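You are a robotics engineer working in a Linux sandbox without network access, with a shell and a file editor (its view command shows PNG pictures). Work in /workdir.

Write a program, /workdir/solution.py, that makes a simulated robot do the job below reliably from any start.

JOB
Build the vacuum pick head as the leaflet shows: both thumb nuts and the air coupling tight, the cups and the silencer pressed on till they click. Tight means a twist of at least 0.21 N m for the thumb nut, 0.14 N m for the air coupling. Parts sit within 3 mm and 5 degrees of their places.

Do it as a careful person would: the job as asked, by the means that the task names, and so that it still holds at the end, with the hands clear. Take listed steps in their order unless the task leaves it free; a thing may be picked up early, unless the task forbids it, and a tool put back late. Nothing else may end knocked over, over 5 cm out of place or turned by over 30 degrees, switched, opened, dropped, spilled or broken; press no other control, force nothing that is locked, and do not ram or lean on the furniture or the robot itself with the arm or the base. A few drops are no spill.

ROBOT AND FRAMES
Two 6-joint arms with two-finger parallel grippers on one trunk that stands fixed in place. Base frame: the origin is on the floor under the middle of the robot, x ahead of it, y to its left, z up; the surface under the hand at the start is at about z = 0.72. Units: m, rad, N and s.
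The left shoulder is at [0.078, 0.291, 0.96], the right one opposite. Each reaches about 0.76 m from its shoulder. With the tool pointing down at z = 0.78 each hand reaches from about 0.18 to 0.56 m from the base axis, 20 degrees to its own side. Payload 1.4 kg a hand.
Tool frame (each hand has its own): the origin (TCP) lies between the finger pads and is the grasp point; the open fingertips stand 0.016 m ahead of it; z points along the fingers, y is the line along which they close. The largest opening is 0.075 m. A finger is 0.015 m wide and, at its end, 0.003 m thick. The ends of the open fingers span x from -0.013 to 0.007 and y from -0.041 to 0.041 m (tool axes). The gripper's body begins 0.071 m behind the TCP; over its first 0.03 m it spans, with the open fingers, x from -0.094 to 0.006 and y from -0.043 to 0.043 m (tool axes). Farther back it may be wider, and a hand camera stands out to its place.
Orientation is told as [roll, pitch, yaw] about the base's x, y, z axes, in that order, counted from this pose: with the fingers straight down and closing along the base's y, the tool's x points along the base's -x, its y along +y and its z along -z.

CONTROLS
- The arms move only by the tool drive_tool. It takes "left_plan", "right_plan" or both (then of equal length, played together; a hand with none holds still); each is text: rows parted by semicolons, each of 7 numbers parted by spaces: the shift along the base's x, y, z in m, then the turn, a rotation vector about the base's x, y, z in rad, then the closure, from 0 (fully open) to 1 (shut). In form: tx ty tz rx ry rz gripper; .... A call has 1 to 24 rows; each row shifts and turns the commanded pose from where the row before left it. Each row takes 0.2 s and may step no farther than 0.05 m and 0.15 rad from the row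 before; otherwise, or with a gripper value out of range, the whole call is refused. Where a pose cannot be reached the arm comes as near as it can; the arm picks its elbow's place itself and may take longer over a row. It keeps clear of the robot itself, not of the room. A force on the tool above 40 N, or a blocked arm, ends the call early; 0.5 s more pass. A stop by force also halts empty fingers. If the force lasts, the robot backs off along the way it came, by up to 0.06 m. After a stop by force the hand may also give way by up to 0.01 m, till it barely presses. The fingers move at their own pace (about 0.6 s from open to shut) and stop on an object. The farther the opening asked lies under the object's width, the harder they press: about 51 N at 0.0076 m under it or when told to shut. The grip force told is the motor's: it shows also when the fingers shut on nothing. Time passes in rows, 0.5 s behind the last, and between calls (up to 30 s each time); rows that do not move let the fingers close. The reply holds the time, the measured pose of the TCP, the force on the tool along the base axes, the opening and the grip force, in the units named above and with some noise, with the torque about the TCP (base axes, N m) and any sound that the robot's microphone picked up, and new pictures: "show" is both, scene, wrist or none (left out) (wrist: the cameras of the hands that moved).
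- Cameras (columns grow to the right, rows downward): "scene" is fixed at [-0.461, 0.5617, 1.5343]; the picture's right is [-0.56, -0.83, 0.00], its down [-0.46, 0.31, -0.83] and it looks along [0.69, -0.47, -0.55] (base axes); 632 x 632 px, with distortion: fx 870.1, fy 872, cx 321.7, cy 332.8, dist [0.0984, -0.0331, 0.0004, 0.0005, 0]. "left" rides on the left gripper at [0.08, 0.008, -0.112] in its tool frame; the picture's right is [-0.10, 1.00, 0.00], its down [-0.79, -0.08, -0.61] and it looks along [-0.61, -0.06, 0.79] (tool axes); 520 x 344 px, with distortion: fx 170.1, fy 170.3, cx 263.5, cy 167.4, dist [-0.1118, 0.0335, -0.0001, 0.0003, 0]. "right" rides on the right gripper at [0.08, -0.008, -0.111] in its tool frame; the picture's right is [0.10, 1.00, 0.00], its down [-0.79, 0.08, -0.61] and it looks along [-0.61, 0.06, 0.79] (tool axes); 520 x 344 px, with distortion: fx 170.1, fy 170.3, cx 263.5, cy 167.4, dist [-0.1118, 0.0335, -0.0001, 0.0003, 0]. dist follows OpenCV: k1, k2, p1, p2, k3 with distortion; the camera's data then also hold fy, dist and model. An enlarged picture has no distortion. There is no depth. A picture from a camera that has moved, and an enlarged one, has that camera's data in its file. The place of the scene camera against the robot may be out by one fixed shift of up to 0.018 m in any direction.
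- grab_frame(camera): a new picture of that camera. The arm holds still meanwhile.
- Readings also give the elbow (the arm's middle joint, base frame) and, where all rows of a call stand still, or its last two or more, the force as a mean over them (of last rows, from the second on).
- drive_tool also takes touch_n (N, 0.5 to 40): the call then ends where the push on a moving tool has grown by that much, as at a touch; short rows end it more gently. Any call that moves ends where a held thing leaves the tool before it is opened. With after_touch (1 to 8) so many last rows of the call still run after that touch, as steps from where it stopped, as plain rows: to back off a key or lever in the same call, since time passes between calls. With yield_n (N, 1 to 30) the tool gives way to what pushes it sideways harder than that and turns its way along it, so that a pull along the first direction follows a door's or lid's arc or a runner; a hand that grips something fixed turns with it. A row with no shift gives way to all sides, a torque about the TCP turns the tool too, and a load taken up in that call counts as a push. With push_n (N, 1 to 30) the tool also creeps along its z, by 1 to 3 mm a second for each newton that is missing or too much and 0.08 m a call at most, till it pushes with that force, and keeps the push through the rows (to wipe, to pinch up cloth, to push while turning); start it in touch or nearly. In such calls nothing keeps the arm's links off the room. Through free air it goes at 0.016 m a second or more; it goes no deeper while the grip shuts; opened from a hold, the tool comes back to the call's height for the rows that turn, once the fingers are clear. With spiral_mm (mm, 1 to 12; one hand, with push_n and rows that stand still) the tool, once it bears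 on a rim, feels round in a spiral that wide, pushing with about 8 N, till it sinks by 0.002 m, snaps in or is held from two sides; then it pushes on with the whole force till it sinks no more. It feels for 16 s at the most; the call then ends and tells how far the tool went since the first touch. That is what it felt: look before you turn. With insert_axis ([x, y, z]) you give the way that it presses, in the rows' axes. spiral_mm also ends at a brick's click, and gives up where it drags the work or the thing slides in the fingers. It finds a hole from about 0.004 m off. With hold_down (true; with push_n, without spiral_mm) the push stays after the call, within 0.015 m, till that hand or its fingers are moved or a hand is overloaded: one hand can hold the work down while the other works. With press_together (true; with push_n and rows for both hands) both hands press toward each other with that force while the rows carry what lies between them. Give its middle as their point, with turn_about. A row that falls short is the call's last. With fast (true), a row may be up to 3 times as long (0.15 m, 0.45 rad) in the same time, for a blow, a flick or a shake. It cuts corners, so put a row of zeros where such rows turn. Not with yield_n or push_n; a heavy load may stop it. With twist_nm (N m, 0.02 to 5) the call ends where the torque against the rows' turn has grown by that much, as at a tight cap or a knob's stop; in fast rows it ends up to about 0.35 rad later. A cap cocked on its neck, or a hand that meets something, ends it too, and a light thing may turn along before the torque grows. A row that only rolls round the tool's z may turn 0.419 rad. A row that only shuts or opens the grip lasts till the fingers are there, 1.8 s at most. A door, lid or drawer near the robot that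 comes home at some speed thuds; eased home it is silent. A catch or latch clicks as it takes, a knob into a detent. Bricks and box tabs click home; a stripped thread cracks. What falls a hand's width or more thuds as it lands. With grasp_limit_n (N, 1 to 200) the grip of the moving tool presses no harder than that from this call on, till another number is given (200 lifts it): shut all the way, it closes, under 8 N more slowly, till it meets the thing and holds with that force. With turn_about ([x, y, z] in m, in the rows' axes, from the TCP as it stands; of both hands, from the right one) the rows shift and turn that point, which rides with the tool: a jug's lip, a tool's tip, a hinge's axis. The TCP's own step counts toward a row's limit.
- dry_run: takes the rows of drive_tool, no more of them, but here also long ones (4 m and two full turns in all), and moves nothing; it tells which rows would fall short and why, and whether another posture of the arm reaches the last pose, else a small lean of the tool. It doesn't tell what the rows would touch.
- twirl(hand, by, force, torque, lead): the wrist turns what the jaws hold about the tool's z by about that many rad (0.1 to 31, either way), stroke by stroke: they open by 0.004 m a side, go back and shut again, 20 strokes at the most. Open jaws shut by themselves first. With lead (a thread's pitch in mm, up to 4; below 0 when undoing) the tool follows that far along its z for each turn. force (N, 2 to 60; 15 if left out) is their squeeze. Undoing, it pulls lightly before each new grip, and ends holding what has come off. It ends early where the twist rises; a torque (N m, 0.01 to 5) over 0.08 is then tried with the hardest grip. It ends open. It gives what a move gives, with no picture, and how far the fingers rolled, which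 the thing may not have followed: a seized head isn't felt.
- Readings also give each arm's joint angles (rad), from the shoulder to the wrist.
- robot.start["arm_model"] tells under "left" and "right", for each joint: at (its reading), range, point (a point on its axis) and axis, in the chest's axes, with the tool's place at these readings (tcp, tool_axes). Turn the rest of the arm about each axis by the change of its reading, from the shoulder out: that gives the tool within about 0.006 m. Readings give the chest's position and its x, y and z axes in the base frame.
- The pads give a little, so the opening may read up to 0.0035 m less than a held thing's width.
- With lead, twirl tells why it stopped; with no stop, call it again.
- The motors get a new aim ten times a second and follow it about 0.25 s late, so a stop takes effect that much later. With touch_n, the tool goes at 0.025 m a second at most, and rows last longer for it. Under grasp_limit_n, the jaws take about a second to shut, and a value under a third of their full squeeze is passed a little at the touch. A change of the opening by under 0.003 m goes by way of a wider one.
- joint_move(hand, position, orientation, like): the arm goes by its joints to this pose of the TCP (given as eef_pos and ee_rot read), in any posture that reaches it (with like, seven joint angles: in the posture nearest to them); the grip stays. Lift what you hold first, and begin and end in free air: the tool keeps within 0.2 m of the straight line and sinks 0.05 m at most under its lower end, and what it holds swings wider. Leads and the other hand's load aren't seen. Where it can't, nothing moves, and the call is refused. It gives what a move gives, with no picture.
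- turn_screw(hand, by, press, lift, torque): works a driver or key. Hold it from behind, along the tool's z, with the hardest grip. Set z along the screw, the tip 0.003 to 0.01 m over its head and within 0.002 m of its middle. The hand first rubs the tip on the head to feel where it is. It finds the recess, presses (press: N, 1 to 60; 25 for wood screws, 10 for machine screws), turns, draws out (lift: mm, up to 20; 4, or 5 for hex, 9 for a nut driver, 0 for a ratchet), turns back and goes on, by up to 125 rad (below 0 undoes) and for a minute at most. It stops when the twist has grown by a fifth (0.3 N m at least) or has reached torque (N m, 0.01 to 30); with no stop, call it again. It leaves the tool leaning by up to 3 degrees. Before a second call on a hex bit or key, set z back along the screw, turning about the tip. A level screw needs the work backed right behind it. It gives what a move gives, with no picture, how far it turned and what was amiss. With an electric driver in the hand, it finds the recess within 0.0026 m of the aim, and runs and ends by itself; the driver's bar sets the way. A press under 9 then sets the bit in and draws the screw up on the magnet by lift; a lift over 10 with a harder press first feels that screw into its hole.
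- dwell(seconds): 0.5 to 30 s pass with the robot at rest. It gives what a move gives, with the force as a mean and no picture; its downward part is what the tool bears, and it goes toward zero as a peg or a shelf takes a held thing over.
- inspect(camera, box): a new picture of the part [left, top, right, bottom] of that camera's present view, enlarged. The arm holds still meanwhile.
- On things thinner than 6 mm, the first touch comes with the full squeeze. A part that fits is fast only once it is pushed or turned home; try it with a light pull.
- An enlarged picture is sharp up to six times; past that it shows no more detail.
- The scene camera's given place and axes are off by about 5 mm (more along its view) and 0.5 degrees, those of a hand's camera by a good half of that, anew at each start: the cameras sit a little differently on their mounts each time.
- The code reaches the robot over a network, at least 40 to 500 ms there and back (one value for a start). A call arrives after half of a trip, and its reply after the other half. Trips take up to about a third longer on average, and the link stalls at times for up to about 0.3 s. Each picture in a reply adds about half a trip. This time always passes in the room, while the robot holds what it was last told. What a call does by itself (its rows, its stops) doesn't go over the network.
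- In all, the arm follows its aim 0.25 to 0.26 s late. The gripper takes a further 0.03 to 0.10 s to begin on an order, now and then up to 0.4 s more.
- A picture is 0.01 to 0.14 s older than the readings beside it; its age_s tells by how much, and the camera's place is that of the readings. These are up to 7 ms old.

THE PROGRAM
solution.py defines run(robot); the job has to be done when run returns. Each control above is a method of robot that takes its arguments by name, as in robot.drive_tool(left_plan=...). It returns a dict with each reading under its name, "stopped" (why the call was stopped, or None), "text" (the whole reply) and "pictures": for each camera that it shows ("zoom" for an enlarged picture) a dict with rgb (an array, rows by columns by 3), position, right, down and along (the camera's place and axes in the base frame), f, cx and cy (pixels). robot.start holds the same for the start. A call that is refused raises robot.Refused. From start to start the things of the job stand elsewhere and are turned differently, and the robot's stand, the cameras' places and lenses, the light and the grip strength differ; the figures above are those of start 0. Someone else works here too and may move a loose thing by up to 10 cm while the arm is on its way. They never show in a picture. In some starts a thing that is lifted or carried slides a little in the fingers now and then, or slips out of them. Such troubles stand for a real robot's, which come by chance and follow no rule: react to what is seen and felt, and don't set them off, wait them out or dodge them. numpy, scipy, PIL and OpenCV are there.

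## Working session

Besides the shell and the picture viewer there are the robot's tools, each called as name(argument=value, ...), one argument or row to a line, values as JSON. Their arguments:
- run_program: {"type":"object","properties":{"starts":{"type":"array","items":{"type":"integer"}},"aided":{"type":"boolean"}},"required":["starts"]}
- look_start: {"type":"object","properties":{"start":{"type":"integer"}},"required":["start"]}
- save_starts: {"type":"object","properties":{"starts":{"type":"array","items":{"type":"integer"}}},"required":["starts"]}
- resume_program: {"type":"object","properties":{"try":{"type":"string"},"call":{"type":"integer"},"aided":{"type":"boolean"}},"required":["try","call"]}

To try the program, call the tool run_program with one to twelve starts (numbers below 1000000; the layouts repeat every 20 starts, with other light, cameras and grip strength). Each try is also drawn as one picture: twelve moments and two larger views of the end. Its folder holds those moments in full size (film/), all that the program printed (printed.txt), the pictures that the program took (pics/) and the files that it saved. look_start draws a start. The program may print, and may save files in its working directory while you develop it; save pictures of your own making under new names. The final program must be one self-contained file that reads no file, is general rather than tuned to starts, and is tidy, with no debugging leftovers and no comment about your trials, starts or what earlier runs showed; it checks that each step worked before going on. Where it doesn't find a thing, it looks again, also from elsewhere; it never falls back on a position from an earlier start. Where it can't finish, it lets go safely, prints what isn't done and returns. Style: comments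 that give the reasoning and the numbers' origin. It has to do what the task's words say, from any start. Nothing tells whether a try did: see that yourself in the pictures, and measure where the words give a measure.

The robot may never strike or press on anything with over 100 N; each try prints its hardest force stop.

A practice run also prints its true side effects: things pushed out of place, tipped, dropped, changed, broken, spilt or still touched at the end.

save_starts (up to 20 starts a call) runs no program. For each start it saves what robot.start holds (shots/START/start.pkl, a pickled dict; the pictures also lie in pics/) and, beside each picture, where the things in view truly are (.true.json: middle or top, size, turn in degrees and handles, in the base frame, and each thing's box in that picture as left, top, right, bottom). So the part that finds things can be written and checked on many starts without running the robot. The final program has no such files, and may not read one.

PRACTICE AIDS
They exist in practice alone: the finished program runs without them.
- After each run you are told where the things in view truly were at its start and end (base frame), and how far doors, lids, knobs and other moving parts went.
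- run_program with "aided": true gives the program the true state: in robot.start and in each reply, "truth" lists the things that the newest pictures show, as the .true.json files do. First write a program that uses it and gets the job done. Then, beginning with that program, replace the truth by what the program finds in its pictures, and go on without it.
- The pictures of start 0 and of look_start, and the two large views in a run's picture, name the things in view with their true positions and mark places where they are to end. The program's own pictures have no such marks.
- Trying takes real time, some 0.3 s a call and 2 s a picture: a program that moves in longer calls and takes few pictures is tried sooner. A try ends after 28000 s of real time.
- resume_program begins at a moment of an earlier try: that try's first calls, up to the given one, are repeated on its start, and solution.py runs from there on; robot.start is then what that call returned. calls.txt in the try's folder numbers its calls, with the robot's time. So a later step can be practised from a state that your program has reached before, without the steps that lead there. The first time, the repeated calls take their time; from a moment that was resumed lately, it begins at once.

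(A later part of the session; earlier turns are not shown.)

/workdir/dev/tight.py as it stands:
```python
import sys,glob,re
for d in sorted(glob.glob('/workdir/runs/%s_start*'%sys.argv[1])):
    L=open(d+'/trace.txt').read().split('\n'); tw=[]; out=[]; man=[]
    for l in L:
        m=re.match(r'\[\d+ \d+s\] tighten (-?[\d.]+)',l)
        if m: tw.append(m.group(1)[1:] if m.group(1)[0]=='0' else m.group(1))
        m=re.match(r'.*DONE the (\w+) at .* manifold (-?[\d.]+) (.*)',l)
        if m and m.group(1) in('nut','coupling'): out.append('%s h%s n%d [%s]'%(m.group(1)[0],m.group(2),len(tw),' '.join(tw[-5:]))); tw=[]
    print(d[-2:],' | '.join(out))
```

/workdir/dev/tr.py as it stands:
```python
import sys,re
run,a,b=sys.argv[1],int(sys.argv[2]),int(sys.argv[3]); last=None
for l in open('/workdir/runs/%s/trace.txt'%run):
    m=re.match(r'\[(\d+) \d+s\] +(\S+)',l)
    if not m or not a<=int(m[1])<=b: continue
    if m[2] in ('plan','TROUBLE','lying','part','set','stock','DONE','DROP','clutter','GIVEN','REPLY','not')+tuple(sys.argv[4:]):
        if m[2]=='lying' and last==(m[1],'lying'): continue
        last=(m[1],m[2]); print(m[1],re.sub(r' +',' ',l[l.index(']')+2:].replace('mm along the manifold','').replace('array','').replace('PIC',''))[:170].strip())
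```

run_program(
  starts=[60,61,62,63,64,65,66,67,68,69,70,71],
  aided=false,
)

```text
start 60: the program ran to its end; ended at 1440 s after 852 calls; force stops 0; side effects: none; picture: runs/043_start60/film.png
truly, at the start (base frame, m): vacuum manifold middle [0.42, -0.013, 0.749], turned -92.0 degrees; brass stem middle [0.325, 0.308, 0.759], turned -103.0 degrees; brass stem middle [0.314, 0.259, 0.759], turned -103.0 degrees; brass stem middle [0.392, 0.293, 0.759], turned 161.0 degrees; brass stem middle [0.362, 0.248, 0.759], turned -103.0 degrees; brass stem middle [0.433, 0.273, 0.759], turned 150.0 degrees; brass stem middle [0.411, 0.236, 0.759], turned -103.0 degrees; keeper plate middle [0.294, -0.051, 0.74], turned -95.0 degrees; suction cup middle [0.377, -0.239, 0.744], turned -90.0 degrees; suction cup middle [0.377, -0.289, 0.744], turned -90.0 degrees; suction cup middle [0.427, -0.239, 0.744], turned -90.0 degrees; suction cup middle [0.427, -0.289, 0.744], turned -90.0 degrees; suction cup middle [0.477, -0.239, 0.744], turned -90.0 degrees; suction cup middle [0.47, -0.28, 0.744], turned -123.0 degrees; thumb nut middle [0.527, -0.239, 0.739], turned -90.0 degrees; thumb nut middle [0.527, -0.289, 0.739], turned -90.0 degrees
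truly, at the end (base frame, m): vacuum manifold middle [0.421, -0.013, 0.749], turned -93.0 degrees; brass stem middle [0.444, -0.062, 0.761], turned -150.0 degrees; brass stem middle [0.446, -0.03, 0.761], turned -37.0 degrees; brass stem middle [0.447, 0.002, 0.761], turned 123.0 degrees; brass stem middle [0.443, -0.094, 0.761], turned -141.0 degrees; brass stem middle [0.451, 0.066, 0.761], turned 122.0 degrees; brass stem middle [0.449, 0.034, 0.761], turned -129.0 degrees; keeper plate middle [0.447, -0.014, 0.762], turned -93.0 degrees; suction cup middle [0.449, 0.034, 0.792], turned -150.0 degrees; suction cup middle [0.451, 0.066, 0.792], turned -38.0 degrees; suction cup middle [0.446, -0.03, 0.792], turned -14.0 degrees; suction cup middle [0.447, 0.002, 0.792], turned -133.0 degrees; suction cup middle [0.444, -0.062, 0.792], turned -6.0 degrees; suction cup middle [0.443, -0.094, 0.792], turned -17.0 degrees; thumb nut middle [0.441, -0.14, 0.773], turned -112.0 degrees; thumb nut middle [0.453, 0.112, 0.773], turned -82.0 degrees
The pick head is built.

start 61: the program ran to its end; ended at 1678 s after 880 calls; force stops 0; side effects: none; picture: runs/043_start61/film.png
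truly, at the start (base frame, m): vacuum manifold middle [0.562, -0.06, 0.749], turned -79.0 degrees; brass stem middle [0.381, 0.243, 0.759], turned -106.0 degrees; brass stem middle [0.368, 0.194, 0.759], turned -106.0 degrees; brass stem middle [0.43, 0.229, 0.759], turned -106.0 degrees; brass stem middle [0.428, 0.192, 0.759], turned -140.0 degrees; brass stem middle [0.478, 0.215, 0.759], turned -106.0 degrees; brass stem middle [0.464, 0.167, 0.759], turned -106.0 degrees; keeper plate middle [0.411, -0.079, 0.74], turned -105.0 degrees; suction cup middle [0.437, -0.312, 0.744], turned -77.0 degrees; suction cup middle [0.448, -0.361, 0.744], turned -77.0 degrees; suction cup middle [0.485, -0.301, 0.744], turned -77.0 degrees; suction cup middle [0.496, -0.35, 0.744], turned -77.0 degrees; suction cup middle [0.534, -0.29, 0.744], turned -77.0 degrees; suction cup middle [0.545, -0.338, 0.744], turned -77.0 degrees; thumb nut middle [0.583, -0.279, 0.739], turned -77.0 degrees; thumb nut middle [0.594, -0.327, 0.739], turned -77.0 degrees
truly, at the end (base frame, m): vacuum manifold middle [0.53, -0.064, 0.749], turned -69.0 degrees; brass stem middle [0.56, -0.07, 0.761], turned -134.0 degrees; brass stem middle [0.582, -0.13, 0.761], turned -146.0 degrees; brass stem middle [0.548, -0.04, 0.761], turned -133.0 degrees; brass stem middle [0.571, -0.1, 0.761], turned -173.0 degrees; brass stem middle [0.526, 0.02, 0.761], turned -127.0 degrees; brass stem middle [0.537, -0.01, 0.761], turned -122.0 degrees; keeper plate middle [0.554, -0.056, 0.762], turned -69.0 degrees; suction cup middle [0.526, 0.02, 0.792], turned -40.0 degrees; suction cup middle [0.537, -0.01, 0.792], turned -37.0 degrees; suction cup middle [0.548, -0.04, 0.792], turned -58.0 degrees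; suction cup middle [0.56, -0.07, 0.792], turned -46.0 degrees; suction cup middle [0.582, -0.13, 0.792], turned -60.0 degrees; suction cup middle [0.571, -0.1, 0.792], turned -51.0 degrees; thumb nut middle [0.51, 0.063, 0.773], turned -76.0 degrees; thumb nut middle [0.598, -0.173, 0.773], turned -105.0 degrees
The pick head is built.

start 62: the program ran to its end; ended at 1433 s after 858 calls; force stops 0; side effects: none; picture: runs/043_start62/film.png
truly, at the start (base frame, m): vacuum manifold middle [0.422, 0.02, 0.749], turned -107.0 degrees; brass stem middle [0.317, 0.26, 0.759], turned -89.0 degrees; brass stem middle [0.318, 0.21, 0.759], turned -89.0 degrees; brass stem middle [0.367, 0.261, 0.759], turned -89.0 degrees; brass stem middle [0.385, 0.218, 0.759], turned -169.0 degrees; brass stem middle [0.417, 0.262, 0.759], turned -89.0 degrees; brass stem middle [0.418, 0.212, 0.759], turned -89.0 degrees; keeper plate middle [0.243, 0.059, 0.74], turned -89.0 degrees; suction cup middle [0.254, -0.202, 0.744], turned -121.0 degrees; suction cup middle [0.229, -0.245, 0.744], turned -121.0 degrees; suction cup middle [0.297, -0.228, 0.744], turned -121.0 degrees; suction cup middle [0.271, -0.271, 0.744], turned -121.0 degrees; suction cup middle [0.34, -0.254, 0.744], turned -121.0 degrees; suction cup middle [0.3, -0.302, 0.744], turned -153.0 degrees; thumb nut middle [0.383, -0.279, 0.739], turned -121.0 degrees; thumb nut middle [0.357, -0.322, 0.739], turned -121.0 degrees
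truly, at the end (base frame, m): vacuum manifold middle [0.422, 0.02, 0.749], turned -108.0 degrees; brass stem middle [0.423, -0.064, 0.761], turned 134.0 degrees; brass stem middle [0.433, -0.033, 0.761], turned -113.0 degrees; brass stem middle [0.442, -0.003, 0.761], turned -120.0 degrees; brass stem middle [0.452, 0.028, 0.761], turned -152.0 degrees; brass stem middle [0.462, 0.058, 0.761], turned -115.0 degrees; brass stem middle [0.472, 0.089, 0.761], turned -103.0 degrees; keeper plate middle [0.447, 0.013, 0.762], turned -108.0 degrees; suction cup middle [0.462, 0.058, 0.792], turned -156.0 degrees; suction cup middle [0.423, -0.064, 0.792], turned -3.0 degrees; suction cup middle [0.442, -0.003, 0.792], turned -59.0 degrees; suction cup middle [0.433, -0.033, 0.792], turned -112.0 degrees; suction cup middle [0.472, 0.089, 0.792], turned -85.0 degrees; suction cup middle [0.452, 0.028, 0.792], turned 149.0 degrees; thumb nut middle [0.408, -0.108, 0.773], turned -134.0 degrees; thumb nut middle [0.486, 0.132, 0.773], turned -107.0 degrees
The pick head is built.

start 63: the program ran to its end; ended at 1656 s after 884 calls; force stops 0; side effects: none; picture: runs/043_start63/film.png
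truly, at the start (base frame, m): vacuum manifold middle [0.453, 0.027, 0.749], turned -101.0 degrees; brass stem middle [0.301, 0.317, 0.759], turned -96.0 degrees; brass stem middle [0.296, 0.267, 0.759], turned -96.0 degrees; brass stem middle [0.351, 0.311, 0.759], turned -96.0 degrees; brass stem middle [0.345, 0.262, 0.759], turned -96.0 degrees; brass stem middle [0.4, 0.306, 0.759], turned -96.0 degrees; brass stem middle [0.401, 0.273, 0.759], turned 173.0 degrees; keeper plate middle [0.331, 0.065, 0.74], turned -93.0 degrees; suction cup middle [0.403, -0.219, 0.744], turned -85.0 degrees; suction cup middle [0.407, -0.268, 0.744], turned -85.0 degrees; suction cup middle [0.453, -0.214, 0.744], turned -85.0 degrees; suction cup middle [0.457, -0.264, 0.744], turned -85.0 degrees; suction cup middle [0.502, -0.209, 0.744], turned -85.0 degrees; suction cup middle [0.507, -0.259, 0.744], turned -85.0 degrees; thumb nut middle [0.552, -0.205, 0.739], turned -85.0 degrees; thumb nut middle [0.557, -0.254, 0.739], turned -85.0 degrees
truly, at the end (base frame, m): vacuum manifold middle [0.452, 0.027, 0.749], turned -101.0 degrees; brass stem middle [0.481, 0.038, 0.761], turned -78.0 degrees; brass stem middle [0.468, -0.025, 0.761], turned -26.0 degrees; brass stem middle [0.474, 0.006, 0.761], turned -136.0 degrees; brass stem middle [0.462, -0.057, 0.761], turned -131.0 degrees; brass stem middle [0.487, 0.069, 0.761], turned -128.0 degrees; brass stem middle [0.493, 0.1, 0.761], turned 152.0 degrees; keeper plate middle [0.478, 0.022, 0.762], turned -101.0 degrees; suction cup middle [0.487, 0.069, 0.792], turned -46.0 degrees; suction cup middle [0.493, 0.1, 0.792], turned -46.0 degrees; suction cup middle [0.474, 0.006, 0.792], turned -159.0 degrees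; suction cup middle [0.481, 0.038, 0.792], turned -40.0 degrees; suction cup middle [0.462, -0.057, 0.792], turned -14.0 degrees; suction cup middle [0.468, -0.025, 0.792], turned -24.0 degrees; thumb nut middle [0.453, -0.102, 0.773], turned -115.0 degrees; thumb nut middle [0.502, 0.145, 0.773], turned -99.0 degrees
The pick head is built.

start 64: the program ran to its end; ended at 1605 s after 903 calls; force stops 0; side effects: none; picture: runs/043_start64/film.png
truly, at the start (base frame, m): vacuum manifold middle [0.474, -0.081, 0.749], turned -68.0 degrees; brass stem middle [0.412, 0.28, 0.759], turned -122.0 degrees; brass stem middle [0.385, 0.238, 0.759], turned -122.0 degrees; brass stem middle [0.454, 0.254, 0.759], turned -122.0 degrees; brass stem middle [0.428, 0.211, 0.759], turned -122.0 degrees; brass stem middle [0.497, 0.227, 0.759], turned -122.0 degrees; brass stem middle [0.47, 0.185, 0.759], turned -122.0 degrees; keeper plate middle [0.334, -0.059, 0.74], turned -93.0 degrees; suction cup middle [0.324, -0.287, 0.744], turned -98.0 degrees; suction cup middle [0.317, -0.336, 0.744], turned -98.0 degrees; suction cup middle [0.373, -0.294, 0.744], turned -98.0 degrees; suction cup middle [0.367, -0.343, 0.744], turned -98.0 degrees; suction cup middle [0.423, -0.3, 0.744], turned -98.0 degrees; suction cup middle [0.416, -0.35, 0.744], turned -98.0 degrees; thumb nut middle [0.472, -0.307, 0.739], turned -98.0 degrees; thumb nut middle [0.466, -0.357, 0.739], turned -98.0 degrees
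truly, at the end (base frame, m): vacuum manifold middle [0.474, -0.08, 0.749], turned -69.0 degrees; brass stem middle [0.515, -0.115, 0.761], turned -164.0 degrees; brass stem middle [0.527, -0.145, 0.761], turned -155.0 degrees; brass stem middle [0.492, -0.055, 0.761], turned -156.0 degrees; brass stem middle [0.504, -0.085, 0.761], turned -151.0 degrees; brass stem middle [0.469, 0.004, 0.761], turned -83.0 degrees; brass stem middle [0.48, -0.026, 0.761], turned -146.0 degrees; keeper plate middle [0.498, -0.07, 0.762], turned -69.0 degrees; suction cup middle [0.48, -0.026, 0.792], turned -157.0 degrees; suction cup middle [0.469, 0.004, 0.792], turned -152.0 degrees; suction cup middle [0.504, -0.085, 0.792], turned -153.0 degrees; suction cup middle [0.492, -0.055, 0.792], turned -139.0 degrees; suction cup middle [0.515, -0.115, 0.792], turned -166.0 degrees; suction cup middle [0.527, -0.145, 0.792], turned -70.0 degrees; thumb nut middle [0.544, -0.188, 0.773], turned -121.0 degrees; thumb nut middle [0.452, 0.047, 0.773], turned -86.0 degrees
Not yet: the stem is not seen properly in the left hand.
Not yet: the stem is not seen properly in the left hand.
The pick head is built.

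start 65: the program ran to its end; ended at 1560 s after 843 calls; force stops 0; side effects: none; picture: runs/043_start65/film.png
truly, at the start (base frame, m): vacuum manifold middle [0.422, -0.031, 0.749], turned -102.0 degrees; brass stem middle [0.411, 0.287, 0.759], turned -80.0 degrees; brass stem middle [0.419, 0.238, 0.759], turned -80.0 degrees; brass stem middle [0.46, 0.295, 0.759], turned -80.0 degrees; brass stem middle [0.469, 0.246, 0.759], turned -80.0 degrees; brass stem middle [0.51, 0.304, 0.759], turned -80.0 degrees; brass stem middle [0.518, 0.254, 0.759], turned -80.0 degrees; keeper plate middle [0.263, 0.033, 0.74], turned -90.0 degrees; suction cup middle [0.278, -0.243, 0.744], turned -92.0 degrees; suction cup middle [0.276, -0.293, 0.744], turned -92.0 degrees; suction cup middle [0.317, -0.233, 0.744], turned 133.0 degrees; suction cup middle [0.326, -0.295, 0.744], turned -92.0 degrees; suction cup middle [0.378, -0.247, 0.744], turned -92.0 degrees; suction cup middle [0.376, -0.297, 0.744], turned -92.0 degrees; thumb nut middle [0.428, -0.249, 0.739], turned -92.0 degrees; thumb nut middle [0.426, -0.299, 0.739], turned -92.0 degrees
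truly, at the end (base frame, m): vacuum manifold middle [0.422, -0.03, 0.749], turned -102.0 degrees; brass stem middle [0.43, -0.114, 0.761], turned -127.0 degrees; brass stem middle [0.438, -0.082, 0.761], turned -117.0 degrees; brass stem middle [0.444, -0.051, 0.761], turned -123.0 degrees; brass stem middle [0.451, -0.02, 0.761], turned -113.0 degrees; brass stem middle [0.458, 0.011, 0.761], turned -117.0 degrees; brass stem middle [0.464, 0.043, 0.761], turned -58.0 degrees; keeper plate middle [0.447, -0.035, 0.762], turned -102.0 degrees; suction cup middle [0.444, -0.051, 0.792], turned -63.0 degrees; suction cup middle [0.43, -0.114, 0.792], turned 34.0 degrees; suction cup middle [0.458, 0.011, 0.792], turned 76.0 degrees; suction cup middle [0.464, 0.043, 0.792], turned -52.0 degrees; suction cup middle [0.438, -0.082, 0.792], turned -22.0 degrees; suction cup middle [0.451, -0.02, 0.792], turned -27.0 degrees; thumb nut middle [0.42, -0.159, 0.773], turned -115.0 degrees; thumb nut middle [0.475, 0.087, 0.773], turned -86.0 degrees
The pick head is built.

start 66: the program ran to its end; ended at 1688 s after 916 calls; force stops 0; side effects: none; picture: runs/043_start66/film.png
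truly, at the start (base frame, m): vacuum manifold middle [0.516, -0.057, 0.749], turned 85.0 degrees; brass stem middle [0.366, 0.24, 0.759], turned -108.0 degrees; brass stem middle [0.351, 0.192, 0.759], turned -108.0 degrees; brass stem middle [0.414, 0.224, 0.759], turned -108.0 degrees; brass stem middle [0.449, 0.189, 0.74], turned -75.0 degrees; brass stem middle [0.461, 0.209, 0.759], turned -108.0 degrees; brass stem middle [0.446, 0.161, 0.759], turned -108.0 degrees; keeper plate middle [0.416, -0.042, 0.74], turned -89.0 degrees; suction cup middle [0.43, -0.273, 0.744], turned -92.0 degrees; suction cup middle [0.429, -0.323, 0.744], turned -92.0 degrees; suction cup middle [0.48, -0.274, 0.744], turned -92.0 degrees; suction cup middle [0.479, -0.324, 0.744], turned -92.0 degrees; suction cup middle [0.53, -0.276, 0.744], turned -92.0 degrees; suction cup middle [0.529, -0.326, 0.744], turned -92.0 degrees; thumb nut middle [0.58, -0.277, 0.739], turned -92.0 degrees; thumb nut middle [0.579, -0.327, 0.739], turned -92.0 degrees
truly, at the end (base frame, m): vacuum manifold middle [0.515, -0.056, 0.749], turned 85.0 degrees; brass stem middle [0.482, -0.133, 0.761], turned -143.0 degrees; brass stem middle [0.485, -0.102, 0.761], turned -122.0 degrees; brass stem middle [0.488, -0.07, 0.761], turned -139.0 degrees; brass stem middle [0.496, 0.026, 0.761], turned 123.0 degrees; brass stem middle [0.494, -0.006, 0.761], turned -132.0 degrees; brass stem middle [0.49, -0.038, 0.761], turned -127.0 degrees; keeper plate middle [0.489, -0.054, 0.762], turned -95.0 degrees; suction cup middle [0.494, -0.006, 0.792], turned -41.0 degrees; suction cup middle [0.496, 0.026, 0.792], turned -50.0 degrees; suction cup middle [0.488, -0.07, 0.792], turned -146.0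 degrees; suction cup middle [0.49, -0.038, 0.792], turned -136.0 degrees; suction cup middle [0.482, -0.133, 0.792], turned -12.0 degrees; suction cup middle [0.485, -0.102, 0.792], turned -2.0 degrees; thumb nut middle [0.477, -0.179, 0.773], turned -115.0 degrees; thumb nut middle [0.501, 0.072, 0.773], turned -84.0 degrees
The pick head is built.

start 67: the program ran to its end; ended at 1530 s after 922 calls; force stops 0; side effects: none; picture: runs/043_start67/film.png
truly, at the start (base frame, m): vacuum manifold middle [0.529, 0.012, 0.749], turned 83.0 degrees; brass stem middle [0.381, 0.261, 0.759], turned -88.0 degrees; brass stem middle [0.383, 0.211, 0.759], turned -88.0 degrees; brass stem middle [0.431, 0.263, 0.759], turned -88.0 degrees; brass stem middle [0.433, 0.213, 0.759], turned -88.0 degrees; brass stem middle [0.481, 0.265, 0.759], turned -88.0 degrees; brass stem middle [0.483, 0.215, 0.759], turned -88.0 degrees; keeper plate middle [0.419, 0.02, 0.74], turned -93.0 degrees; suction cup middle [0.486, -0.227, 0.744], turned -104.0 degrees; suction cup middle [0.474, -0.276, 0.744], turned -104.0 degrees; suction cup middle [0.534, -0.239, 0.744], turned -104.0 degrees; suction cup middle [0.522, -0.288, 0.744], turned -104.0 degrees; suction cup middle [0.583, -0.252, 0.744], turned -104.0 degrees; suction cup middle [0.57, -0.3, 0.744], turned -104.0 degrees; thumb nut middle [0.631, -0.264, 0.739], turned -104.0 degrees; thumb nut middle [0.619, -0.312, 0.739], turned -104.0 degrees
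truly, at the end (base frame, m): vacuum manifold middle [0.516, 0.014, 0.749], turned 88.0 degrees; brass stem middle [0.488, -0.065, 0.761], turned -121.0 degrees; brass stem middle [0.488, -0.033, 0.761], turned -111.0 degrees; brass stem middle [0.489, -0.001, 0.761], turned -117.0 degrees; brass stem middle [0.491, 0.031, 0.761], turned -7.0 degrees; brass stem middle [0.492, 0.063, 0.761], turned -112.0 degrees; brass stem middle [0.493, 0.095, 0.761], turned -103.0 degrees; keeper plate middle [0.49, 0.015, 0.762], turned -92.0 degrees; suction cup middle [0.492, 0.063, 0.792], turned -73.0 degrees; suction cup middle [0.493, 0.095, 0.792], turned -64.0 degrees; suction cup middle [0.489, -0.001, 0.792], turned -106.0 degrees; suction cup middle [0.491, 0.031, 0.792], turned -47.0 degrees; suction cup middle [0.488, -0.065, 0.792], turned -40.0 degrees; suction cup middle [0.488, -0.033, 0.792], turned -42.0 degrees; thumb nut middle [0.486, -0.111, 0.773], turned -122.0 degrees; thumb nut middle [0.494, 0.141, 0.773], turned -94.0 degrees
The pick head is built.

start 68: the program ran to its end; ended at 2211 s after 896 calls; force stops 0; side effects: none; picture: runs/043_start68/film.png
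truly, at the start (base frame, m): vacuum manifold middle [0.47, 0.012, 0.749], turned -98.0 degrees; brass stem middle [0.345, 0.288, 0.759], turned -161.0 degrees; brass stem middle [0.381, 0.242, 0.759], turned -70.0 degrees; brass stem middle [0.398, 0.284, 0.759], turned -149.0 degrees; brass stem middle [0.428, 0.26, 0.759], turned -70.0 degrees; brass stem middle [0.457, 0.324, 0.759], turned -70.0 degrees; brass stem middle [0.475, 0.277, 0.759], turned -70.0 degrees; keeper plate middle [0.325, 0.029, 0.74], turned -84.0 degrees; suction cup middle [0.416, -0.241, 0.744], turned -91.0 degrees; suction cup middle [0.414, -0.291, 0.744], turned -91.0 degrees; suction cup middle [0.465, -0.242, 0.744], turned -91.0 degrees; suction cup middle [0.464, -0.292, 0.744], turned -91.0 degrees; suction cup middle [0.515, -0.243, 0.744], turned -91.0 degrees; suction cup middle [0.514, -0.293, 0.744], turned -91.0 degrees; thumb nut middle [0.565, -0.244, 0.739], turned -91.0 degrees; thumb nut middle [0.564, -0.294, 0.739], turned -91.0 degrees
truly, at the end (base frame, m): vacuum manifold middle [0.47, 0.012, 0.749], turned -98.0 degrees; brass stem middle [0.485, -0.07, 0.761], turned 159.0 degrees; brass stem middle [0.489, -0.039, 0.761], turned -99.0 degrees; brass stem middle [0.494, -0.007, 0.761], turned 178.0 degrees; brass stem middle [0.498, 0.024, 0.761], turned -98.0 degrees; brass stem middle [0.502, 0.056, 0.761], turned -13.0 degrees; brass stem middle [0.506, 0.087, 0.761], turned -94.0 degrees; keeper plate middle [0.495, 0.008, 0.762], turned -98.0 degrees; suction cup middle [0.415, -0.241, 0.744], turned -91.0 degrees; suction cup middle [0.414, -0.291, 0.744], turned -91.0 degrees; suction cup middle [0.465, -0.242, 0.744], turned -91.0 degrees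; suction cup middle [0.464, -0.292, 0.744], turned -91.0 degrees; suction cup middle [0.515, -0.243, 0.744], turned -91.0 degrees; suction cup middle [0.514, -0.293, 0.744], turned -91.0 degrees; thumb nut middle [0.563, 0.444, 0.734], turned -20.0 degrees; thumb nut middle [0.513, 0.133, 0.773], turned -85.0 degrees
Not yet: the nut has slipped out of the right hand.
Not yet: the nut has slipped out of the right hand.
Not yet: the right hand cannot reach [ 0.54 -0.07  0.77].
Not yet: no nut is found within reach.
Not yet: no nut is found within reach.
Not yet: no nut is found within reach.
Stopped: six tries in a row have failed.
Not done: the nut at +126 mm along the manifold; the cup at -80 mm along the manifold; the cup at -48 mm along the manifold; the cup at -16 mm along the manifold; the cup at +16 mm along the manifold; the cup at +48 mm along the manifold; the cup at +80 mm along the manifold; the coupling at -32 mm along the manifold; the silencer at +32 mm along the manifold.

start 69: the program ran to its end; ended at 709 s after 497 calls; force stops 1, the hardest at 40 N; side effects: none; picture: runs/043_start69/film.png
truly, at the start (base frame, m): vacuum manifold middle [0.526, -0.011, 0.749], turned -71.0 degrees; brass stem middle [0.533, 0.27, 0.759], turned -88.0 degrees; brass stem middle [0.535, 0.221, 0.759], turned -88.0 degrees; brass stem middle [0.583, 0.273, 0.759], turned -88.0 degrees; brass stem middle [0.585, 0.223, 0.759], turned -88.0 degrees; brass stem middle [0.633, 0.275, 0.759], turned -88.0 degrees; brass stem middle [0.635, 0.225, 0.759], turned -88.0 degrees; keeper plate middle [0.376, 0.063, 0.74], turned -78.0 degrees; suction cup middle [0.373, -0.295, 0.744], turned -83.0 degrees; suction cup middle [0.379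, -0.345, 0.744], turned -83.0 degrees; suction cup middle [0.423, -0.289, 0.744], turned -83.0 degrees; suction cup middle [0.429, -0.339, 0.744], turned -83.0 degrees; suction cup middle [0.473, -0.283, 0.744], turned -83.0 degrees; suction cup middle [0.479, -0.333, 0.744], turned -83.0 degrees; thumb nut middle [0.522, -0.277, 0.739], turned -83.0 degrees; thumb nut middle [0.528, -0.327, 0.739], turned -83.0 degrees
truly, at the end (base frame, m): vacuum manifold middle [0.512, -0.012, 0.749], turned -72.0 degrees; brass stem middle [0.562, -0.079, 0.761], turned -123.0 degrees; brass stem middle [0.552, -0.049, 0.761], turned -114.0 degrees; brass stem middle [0.541, -0.018, 0.761], turned -119.0 degrees; brass stem middle [0.532, 0.012, 0.761], turned -112.0 degrees; brass stem middle [0.522, 0.042, 0.761], turned -115.0 degrees; brass stem middle [0.512, 0.073, 0.761], turned -108.0 degrees; keeper plate middle [0.377, 0.064, 0.74], turned -78.0 degrees; suction cup middle [0.373, -0.295, 0.744], turned -83.0 degrees; suction cup middle [0.379, -0.345, 0.744], turned -83.0 degrees; suction cup middle [0.423, -0.289, 0.744], turned -83.0 degrees; suction cup middle [0.429, -0.339, 0.744], turned -83.0 degrees; suction cup middle [0.473, -0.283, 0.744], turned -83.0 degrees; suction cup middle [0.479, -0.333, 0.744], turned -83.0 degrees; thumb nut middle [0.522, -0.277, 0.739], turned -83.0 degrees; thumb nut middle [0.528, -0.327, 0.739], turned -83.0 degrees
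Not yet: the left hand cannot reach [0.52 0.03 0.82].
Not yet: the left hand cannot reach [0.52 0.03 0.82].
Not yet: the left hand cannot reach [0.52 0.03 0.82].
Not yet: the left hand cannot reach [0.52 0.03 0.82].
Not yet: the left hand cannot reach [0.52 0.03 0.82].
Not yet: the left hand was stopped: stopped in row 1 (left hand): the force on the tool passed its limit at 40 N (the readings are from after the stop); the commanded pose is now the measured one.
Stopped: six tries in a row have failed.
Not done: the keeper at +0 mm along the manifold; the nut at -126 mm along the manifold; the nut at +126 mm along the manifold; the cup at -80 mm along the manifold; the cup at -48 mm along the manifold; the cup at -16 mm along the manifold; the cup at +16 mm along the manifold; the cup at +48 mm along the manifold; the cup at +80 mm along the manifold; the coupling at -32 mm along the manifold; the silencer at +32 mm along the manifold.

start 70: the program ran to its end; ended at 1740 s after 915 calls; force stops 0; side effects: none; picture: runs/043_start70/film.png
truly, at the start (base frame, m): vacuum manifold middle [0.54, 0.064, 0.749], turned -97.0 degrees; brass stem middle [0.374, 0.297, 0.759], turned -101.0 degrees; brass stem middle [0.393, 0.267, 0.759], turned -67.0 degrees; brass stem middle [0.409, 0.311, 0.759], turned -79.0 degrees; brass stem middle [0.439, 0.286, 0.759], turned -67.0 degrees; brass stem middle [0.465, 0.352, 0.759], turned -67.0 degrees; brass stem middle [0.485, 0.306, 0.759], turned -67.0 degrees; keeper plate middle [0.363, -0.024, 0.74], turned -85.0 degrees; suction cup middle [0.49, -0.184, 0.744], turned -103.0 degrees; suction cup middle [0.479, -0.233, 0.744], turned -103.0 degrees; suction cup middle [0.539, -0.195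, 0.744], turned -103.0 degrees; suction cup middle [0.528, -0.244, 0.744], turned -103.0 degrees; suction cup middle [0.588, -0.207, 0.744], turned -103.0 degrees; suction cup middle [0.576, -0.255, 0.744], turned -103.0 degrees; thumb nut middle [0.636, -0.218, 0.739], turned -103.0 degrees; thumb nut middle [0.625, -0.267, 0.739], turned -103.0 degrees
truly, at the end (base frame, m): vacuum manifold middle [0.524, 0.066, 0.749], turned -102.0 degrees; brass stem middle [0.532, -0.018, 0.761], turned -136.0 degrees; brass stem middle [0.539, 0.013, 0.761], turned -94.0 degrees; brass stem middle [0.545, 0.044, 0.761], turned -110.0 degrees; brass stem middle [0.552, 0.076, 0.761], turned -91.0 degrees; brass stem middle [0.559, 0.107, 0.761], turned -97.0 degrees; brass stem middle [0.566, 0.138, 0.761], turned -88.0 degrees; keeper plate middle [0.549, 0.059, 0.762], turned -103.0 degrees; suction cup middle [0.566, 0.138, 0.792], turned -72.0 degrees; suction cup middle [0.559, 0.107, 0.792], turned -72.0 degrees; suction cup middle [0.545, 0.044, 0.792], turned -79.0 degrees; suction cup middle [0.552, 0.076, 0.792], turned -72.0 degrees; suction cup middle [0.532, -0.018, 0.792], turned -71.0 degrees; suction cup middle [0.539, 0.013, 0.792], turned -64.0 degrees; thumb nut middle [0.522, -0.063, 0.773], turned -123.0 degrees; thumb nut middle [0.576, 0.183, 0.773], turned -77.0 degrees
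The pick head is built.

start 71: the program ran to its end; ended at 3360 s after 1614 calls; force stops 0; side effects: none; picture: runs/043_start71/film.png
truly, at the start (base frame, m): vacuum manifold middle [0.583, 0.031, 0.749], turned 111.0 degrees; brass stem middle [0.454, 0.363, 0.759], turned -120.0 degrees; brass stem middle [0.428, 0.32, 0.759], turned -120.0 degrees; brass stem middle [0.497, 0.338, 0.759], turned -120.0 degrees; brass stem middle [0.472, 0.295, 0.759], turned -120.0 degrees; brass stem middle [0.54, 0.313, 0.759], turned -120.0 degrees; brass stem middle [0.495, 0.265, 0.759], turned -106.0 degrees; keeper plate middle [0.425, 0.023, 0.74], turned -89.0 degrees; suction cup middle [0.519, -0.27, 0.744], turned -73.0 degrees; suction cup middle [0.533, -0.318, 0.744], turned -73.0 degrees; suction cup middle [0.567, -0.256, 0.744], turned -73.0 degrees; suction cup middle [0.581, -0.304, 0.744], turned -73.0 degrees; suction cup middle [0.615, -0.241, 0.744], turned -73.0 degrees; suction cup middle [0.629, -0.289, 0.744], turned -73.0 degrees; thumb nut middle [0.663, -0.227, 0.739], turned -73.0 degrees; thumb nut middle [0.677, -0.275, 0.739], turned -73.0 degrees
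truly, at the end (base frame, m): vacuum manifold middle [0.551, 0.019, 0.749], turned 94.0 degrees; brass stem middle [0.528, -0.03, 0.761], turned -166.0 degrees; brass stem middle [0.53, -0.062, 0.761], turned -162.0 degrees; brass stem middle [0.521, 0.065, 0.761], turned -154.0 degrees; brass stem middle [0.526, 0.001, 0.761], turned -153.0 degrees; brass stem middle [0.519, 0.097, 0.761], turned -146.0 degrees; brass stem middle [0.524, 0.033, 0.761], turned -132.0 degrees; keeper plate middle [0.524, 0.016, 0.762], turned -87.0 degrees; suction cup middle [0.519, 0.097, 0.792], turned -36.0 degrees; suction cup middle [0.521, 0.065, 0.792], turned -13.0 degrees; suction cup middle [0.524, 0.033, 0.792], turned -31.0 degrees; suction cup middle [0.526, 0.001, 0.792], turned -10.0 degrees; suction cup middle [0.528, -0.03, 0.792], turned -19.0 degrees; suction cup middle [0.53, -0.063, 0.792], turned -8.0 degrees; thumb nut middle [0.516, 0.143, 0.773], turned -72.0 degrees; thumb nut middle [0.533, -0.108, 0.773], turned -90.0 degrees
Not yet: no silencer is found within reach.
Not yet: no silencer is found within reach.
Not yet: no silencer is found within reach.
Not yet: no silencer is found within reach.
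Not yet: no silencer is found within reach.
Not yet: no silencer is found within reach.
Stopped: six tries in a row have failed.
Not done: the silencer at +32 mm along the manifold.
```

```bash
cd /workdir && python3 dev/tight.py 043; grep -h "\] tight " runs/043_start*/trace.txt | awk '{print $4,$5,$6}' | tr '\n' ';'; echo; for s in 68; do python3 dev/tr.py 043_start$s 330 900 | cut -c1-170; done
```

```text
60 n h-0.04 n13 [.43 .45 .41 .33 .49] | n h0.52 n28 [.38 .43 .35 .41 .49] | c h0.11 n17 [.26 .25 .39 .54 .57]
61 n h0.48 n18 [.58 .29 .39 .43 .43] | n h-0.18 n38 [.29 .23 .39 .44 .45] | c h-0.10 n18 [.27 .28 .37 .31 .44]
62 n h0.48 n19 [.38 .33 .34 .41 .47] | n h0.59 n38 [.31 .36 .34 .38 .44] | c h-0.35 n13 [.26 .37 .22 .35 .57]
63 n h0.45 n14 [.35 .38 .42 .33 .52] | n h0.70 n39 [.33 .30 .37 .37 .44] | c h0.17 n19 [.19 .19 .30 .43 .48]
64 n h0.92 n26 [.36 .43 .31 .39 .43] | n h0.03 n37 [.32 .32 .37 .41 .45] | c h-0.14 n17 [.32 .35 .26 .33 .45]
65 n h1.15 n17 [.39 .39 .32 .36 .45] | n h0.69 n26 [.30 .31 .39 .34 .39] | c h-0.31 n21 [.29 .30 .34 .39 .50]
66 n h0.65 n11 [.35 .41 .32 .42 .40] | n h0.98 n32 [.24 .29 .37 .36 .44] | c h-0.75 n16 [.25 .30 .35 .48 .47]
67 n h0.35 n20 [.27 .27 .36 .34 .43] | n h0.26 n30 [.42 .34 .37 .38 .47] | c h-0.40 n17 [.19 .40 .25 .36 .45]
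68 n h0.38 n11 [.54 .31 .36 .42 .46]
69 
70 n h0.54 n15 [.35 .43 .31 .43 .42] | n h0.51 n37 [.29 .36 .38 .37 .41] | c h0.37 n15 [.26 .21 .27 .47 .47]
71 n h0.18 n14 [.39 .30 .39 .41 .46] | n h0.13 n35 [.30 .30 .40 .36 .36] | c h0.18 n38 [.26 .27 .25 .34 .54]
True False 105.36;True True 5.73;True False 113.08;True True 5.73;True False 62.23;True True 3.44;True False 98.87;True True 6.88;True False 102.73;True True 10.37;True False 41.70;True True 4.58;True False 112.10;True True 6.88;True False 118.97;True True 13.75;True False 39.57;True True 5.84;True False 121.30;True True 4.58;True False 107.13;True True 23.43;True False 53.29;True True 3.44;True False 110.24;True True 5.73;True False 104.55;True True 13.75;True False 43.25;True True 5.73;True False 99.84;True True 5.73;True False 102.00;True True 8.02;True False 50.38;True True 4.58;True False 103.09;True True 5.73;True False 110.27;True True 10.60;True False 49.97;True True 3.44;True False 103.44;True True 14.95;True False 114.50;True True 6.88;True False 95.03;True True 5.73;True False 102.23;True True 6.88;True False 98.33;True True 5.73;True False 113.11;True True 8.02;True False 42.26;True True 3.44;True False 108.36;True True 6.88;True False 112.10;True True 8.02;False False 30.00;False False 30.94;False False 30.00;False False 32.54;False False 30.00;True False 24.92;True True 5.73;
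407 REPLY left stopped in row 4 (left hand): the torque grew by the amount asked; the commanded pose is now the measured one stopped in row 4 (left hand): the torque grew
430 DONE the nut at -126 0.38 []
430 plan the nut at +126 right 1.46 [ 0.566 -0.24 0.741] [0. 0. 1.] 6.79 lean 8.00 14.00 9.50 roll 0.00
434 part 89/0.86 nut [-1.2 -1.9 -0. -0.1 0.2 -0. ]
439 TROUBLE the nut has slipped out of the right hand
440 REPLY right stopped in row 1 (right hand): the held thing left the tool; the commanded pose is now the measured one stopped in row 1 (right hand): the held thing left
486 stock stem:0 keeper:0 nut:1 cup:6 coupling:1 silencer:1 least 0.57 lying []
486 plan the nut at +126 right 1.65 [ 0.568 -0.238 0.741] [0. 0. 1.] -83.04 lean 0.00 14.00 9.50 roll 0.00
490 part 92/0.88 nut [-1.4 -1.6 -0.4 0.3 0. 0. ]
499 REPLY right stopped in row 17 (right hand): the held thing left the tool; the commanded pose is now the measured one heard: thud | stopped in row 17 (right hand): the
499 TROUBLE the nut has slipped out of the right hand
549 lying 128/0.62 nut 0.53 [ 0.637 -0.094 0.735] [-0.1 1. 0.2] ['nut']
549 clutter 0.19 [0.498 0.176 0.73 ]
559 lying 116/0.56 nut 0.38 [0.51 0.162 0.73 ] [ 0.1 0.9 -0.4] ['nut']
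559 clutter 0.17 [0.436 0.094 0.73 ]
568 lying 95/0.52 nut 0.37 [0.438 0.074 0.737] [-0.111 -0.898 0.425] ['nut']
568 clutter 0.17 [ 0.512 -0.066 0.73 ]
578 lying 117/0.72 nut 0.59 [ 0.507 -0.055 0.743] [-1. 0.1 0.2] ['nut']
578 stock stem:0 keeper:0 nut:1 cup:6 coupling:1 silencer:1 least 0.49 lying [('nut', ([ 0.51, -0.06, 0.74]), ([-0.98, 0.12, 0.19]))]
582 TROUBLE the right hand cannot reach [ 0.54 -0.07 0.77]
640 lying 89/0.67 nut 0.38 [ 0.507 -0.024 0.732] [-0.9 0.1 0.3] ['nut']
640 clutter 0.17 [0.438 0.096 0.73 ]
650 lying 143/0.70 nut 0.36 [0.448 0.081 0.731] [ 0.1 0.9 -0.4] ['nut']
650 clutter 0.15 [0.496 0.17 0.73 ]
659 lying 13/0.34 nut 0.26 [0.494 0.141 0.737] [ 0.9 -0.1 0.4] ['nut']
659 clutter 0.12 [0.476 0.058 0.764]
668 lying 142/0.70 nut 0.47 [0.478 0.045 0.774] [-1. 0.1 -0. ] ['nut']
668 clutter 0.09 [0.474 0.032 0.764]
677 lying 144/0.71 nut 0.45 [0.471 0.032 0.778] [-1. 0.1 0. ] ['nut']
677 clutter 0.09 [0.534 0.11 0.73 ]
686 lying 38/0.38 nut -0.62 [0.518 0.107 0.749] [-0.863 0.119 -0.49 ] ['nut']
686 clutter 0.09 [0.468 0.094 0.73 ]
695 lying 85/0.49 nut 0.42 [0.479 0.084 0.748] [-1. 0.1 -0.2] ['nut']
695 stock stem:0 keeper:0 nut:0 cup:6 coupling:1 silencer:1 least 0.53 lying []
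695 TROUBLE no nut is found within reach
745 lying 107/0.41 nut 0.39 [0.686 0.217 0.735] [ 0.1 1. -0.2] ['nut']
745 clutter 0.17 [ 0.478 -0.122 0.776]
755 lying 140/0.68 nut 0.39 [ 0.494 -0.098 0.782] [-1. 0.1 -0. ] ['nut']
755 clutter 0.12 [0.442 0.094 0.73 ]
765 lying 144/0.70 nut 0.39 [0.464 0.079 0.727] [ 0.1 0.9 -0.4] ['nut']
765 clutter 0.11 [0.496 0.168 0.73 ]
774 lying 83/0.36 nut 0.27 [0.517 0.154 0.736] [-0.497 -0.837 0.229] ['nut']
774 clutter 0.08 [0.468 0.092 0.73 ]
783 lying 116/0.76 nut 0.39 [0.453 0.071 0.741] [-0.113 -0.891 0.441] ['nut']
783 clutter 0.07 [ 0.442 -0.022 0.764]
793 lying 16/0.16 nut 0.44 [ 0.455 -0.047 0.763] [ 0.9 -0.1 0.4] ['nut']
793 clutter 0.06 [0.53 0.13 0.73]
803 lying 127/0.65 nut 0.55 [0.518 0.153 0.751] [-0.1 -1. 0.3] ['nut']
803 stock stem:0 keeper:0 nut:0 cup:6 coupling:1 silencer:1 least 0.60 lying []
803 TROUBLE no nut is found within reach
854 lying 157/0.60 nut 0.52 [ 0.636 -0.111 0.731] [-0.1 -0.9 -0.3] ['nut']
854 clutter 0.20 [0.498 0.176 0.73 ]
865 lying 94/0.52 nut 0.52 [0.506 0.16 0.745] [-0.115 -0.89 0.441] ['nut']
865 clutter 0.18 [ 0.51 -0.066 0.73 ]
875 lying 113/0.72 nut 0.60 [ 0.506 -0.056 0.74 ] [-1. 0.1 0.2] ['nut']
875 stock stem:0 keeper:0 nut:1 cup:6 coupling:1 silencer:1 least 0.50 lying [('nut', ([ 0.51, -0.06, 0.74]), ([-0.98, 0.12, 0.17]))]
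893 lying 127/0.67 nut 0.53 [ 0.506 -0.054 0.744] [-1. 0.1 0.2] ['nut']
893 TROUBLE no nut is found within reach
```

```bash
cd /workdir && python3 dev/tr.py 043_start69 280 900 load pulled in | cut -c1-200
```

```text
281 part 96/0.85 stem [-5.2 -1.1 -1.3 0.3 -0. -0. ]
290 load 91/0.97 stem [-0.5 -0.1 -1. -0.1 0.8 -0. ]
293 load 90/0.94 stem [ 0.312 -0.077 -0.15 -0.083 0.015 -0. ]
299 in 0 (0.0 0.0 0.0|0.0) (0.2 0.4 3.2|0.1) (0.9 0.1 -1.3|-0.1) (-0.9 -0.2 -6.8|-0.2)
306 DONE the stem at -80 -0.64 []
306 plan the keeper at +0 left 1.85 [0.368 0.062 0.74 ] [0. 0. 1.] -78.00 lean 16.00 14.00 4.00 roll 0.00
309 part 334/0.96 keeper [-2.4 -1.6 1. -0.4 -0.5 0.1]
317 load 265/0.99 keeper [-0.419 0.124 0.072 0.752 -0.076 -0.047]
321 load 222/0.93 keeper [ 0.8 -0.1 0.8 0.1 -2.6 0. ]
322 TROUBLE the left hand cannot reach [0.52 0.03 0.82]
331 load 229/0.95 keeper [-0.004 -0.053 0.273 0.086 -0.088 -0.044]
335 set down [ 0.434 0.228 -0.146 0.057 0.074 -0.258]
338 plan the keeper at +0 left 1.80 [0.368 0.062 0.74 ] [0. 0. 1.] 281.74 lean 16.00 14.00 4.00 roll 0.00
341 part 327/0.96 keeper [-0.004 0.31 0.725 -0.224 -0.366 0.019]
349 load 269/0.98 keeper [ 0.2 -0. -0.1 1. 0. -0.1]
353 load 233/0.93 keeper [ 0.4 -0. 0.7 0.1 -2.2 0.1]
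354 TROUBLE the left hand cannot reach [0.52 0.03 0.82]
363 load 243/0.96 keeper [ 0.202 0.02 0.323 0.062 -0.284 -0.002]
367 set down [ 1.4 -0.2 0.2 0.1 0. -0.1]
370 plan the keeper at +0 left 1.79 [0.369 0.062 0.74 ] [0. 0. 1.] 281.86 lean 16.00 14.00 4.00 roll 0.00
373 part 333/0.97 keeper [ 0.1 -0.6 1.1 -0.1 -0.3 0. ]
381 load 268/0.99 keeper [-0.2 0.1 -0.4 1.3 -0.1 -0. ]
385 load 216/0.90 keeper [ 0.6 -0.1 0.8 0.1 -2.7 0. ]
386 TROUBLE the left hand cannot reach [0.52 0.03 0.82]
395 load 218/0.95 keeper [ 0.053 0.1 0.367 -0.118 -0.182 0.048]
399 set down [-0.236 0.472 0.791 -0.041 0.111 -0.209]
402 plan the keeper at +0 left 1.79 [0.368 0.062 0.74 ] [0. 0. 1.] 281.79 lean 16.00 14.00 4.00 roll 0.00
405 part 328/0.96 keeper [ 0.3 -0.1 1.1 -0.1 -0.4 -0. ]
413 load 281/0.99 keeper [ 0. -0. -0.2 1.2 0. -0.4]
417 load 230/0.91 keeper [ 0.9 -0. 0.8 0.1 -2.8 0.1]
418 TROUBLE the left hand cannot reach [0.52 0.03 0.82]
427 load 232/0.95 keeper [ 0.058 -0.022 0.371 -0.015 -0.18 -0.007]
431 set down [ 0.171 0.228 0.334 -0.026 -0.091 -0.159]
434 plan the keeper at +0 left 1.79 [0.368 0.062 0.74 ] [0. 0. 1.] 281.84 lean 16.00 14.00 4.00 roll 0.00
437 part 330/0.97 keeper [ 0.4 0.2 1.4 -0.1 -0.1 0.1]
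445 load 275/0.98 keeper [-0. 0. -0.3 1.3 0. -0.1]
449 load 230/0.95 keeper [ 0.6 -0.1 0.7 0.1 -2.6 0.1]
450 TROUBLE the left hand cannot reach [0.52 0.03 0.82]
459 load 241/0.96 keeper [ 0.073 0.001 0.169 0.06 -0.014 -0.038]
463 set down [ 1.1 -0.2 1.1 0.1 0.3 -0.1]
466 plan the keeper at +0 left 1.78 [0.369 0.062 0.74 ] [0. 0. 1.] 281.89 lean 16.00 14.00 4.00 roll 0.00
469 part 331/0.97 keeper [-0.3 -0.5 1.5 -0.1 -0.2 -0.1]
477 load 266/0.99 keeper [-0.7 0.2 -0.3 1.3 0.1 -0.2]
480 load 225/0.97 keeper [ 0.4 0. 0.7 0.1 -2.4 0.2]
484 REPLY left stopped in row 1 (left hand): the force on the tool passed its limit at 40 N (the readings are from after the stop); the commanded pose is now the measured one
484 TROUBLE the left hand was stopped: stopped in row 1 (left hand): the force on the tool passed its limit at 40 N (the readings are from after the stop); the commanded pose
489 load 211/0.93 keeper [ 0.6 0.1 0.6 -0. -1.5 0.2]
493 set down [-1.2 -0.5 1.7 -0.1 0.5 -0.3]
```

```bash
cd /workdir && python3 dev/tr.py 043_start71 0 100 | cut -c1-200;  python3 dev/tr.py 043_start71 850 1200 | cut -c1-200
```

```text
89 lying 87/0.52 silencer 0.42 [ 0.593 -0.072 0.763] [-0.462 0.876 0.135] ['silencer']
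89 clutter 0.21 [0.51 0.164 0.73 ]
99 lying 31/0.39 silencer 0.13 [0.503 0.144 0.733] [-0.283 -0.406 -0.869] ['silencer']
99 clutter 0.19 [0.544 0.14 0.73 ]
852 set down [-0.5 -0.9 -1.4 -0.3 -0.4 0.2]
855 plan the coupling at -32 right 2.50 [ 0.479 -0.121 0.754] [0. 0. 1.] 23.58 lean 32.00 14.00 34.00 roll 0.00
859 part 104/0.76 coupling [ 1.2 2.8 -2.1 0.2 -0.3 -0. ]
1136 DONE the coupling at -32 0.18 []
1136 TROUBLE no silencer is found within reach
1187 lying 44/0.68 silencer 0.41 [0.545 0.023 0.77 ] [ 0.634 0.773 -0.031] ['silencer']
1187 clutter 0.18 [0.57 0.094 0.73 ]
1194 lying 78/0.46 silencer 0.31 [0.56 0.097 0.74 ] [-0.842 0.366 0.396] ['silencer']
1194 clutter 0.17 [0.506 0.174 0.73 ]
```

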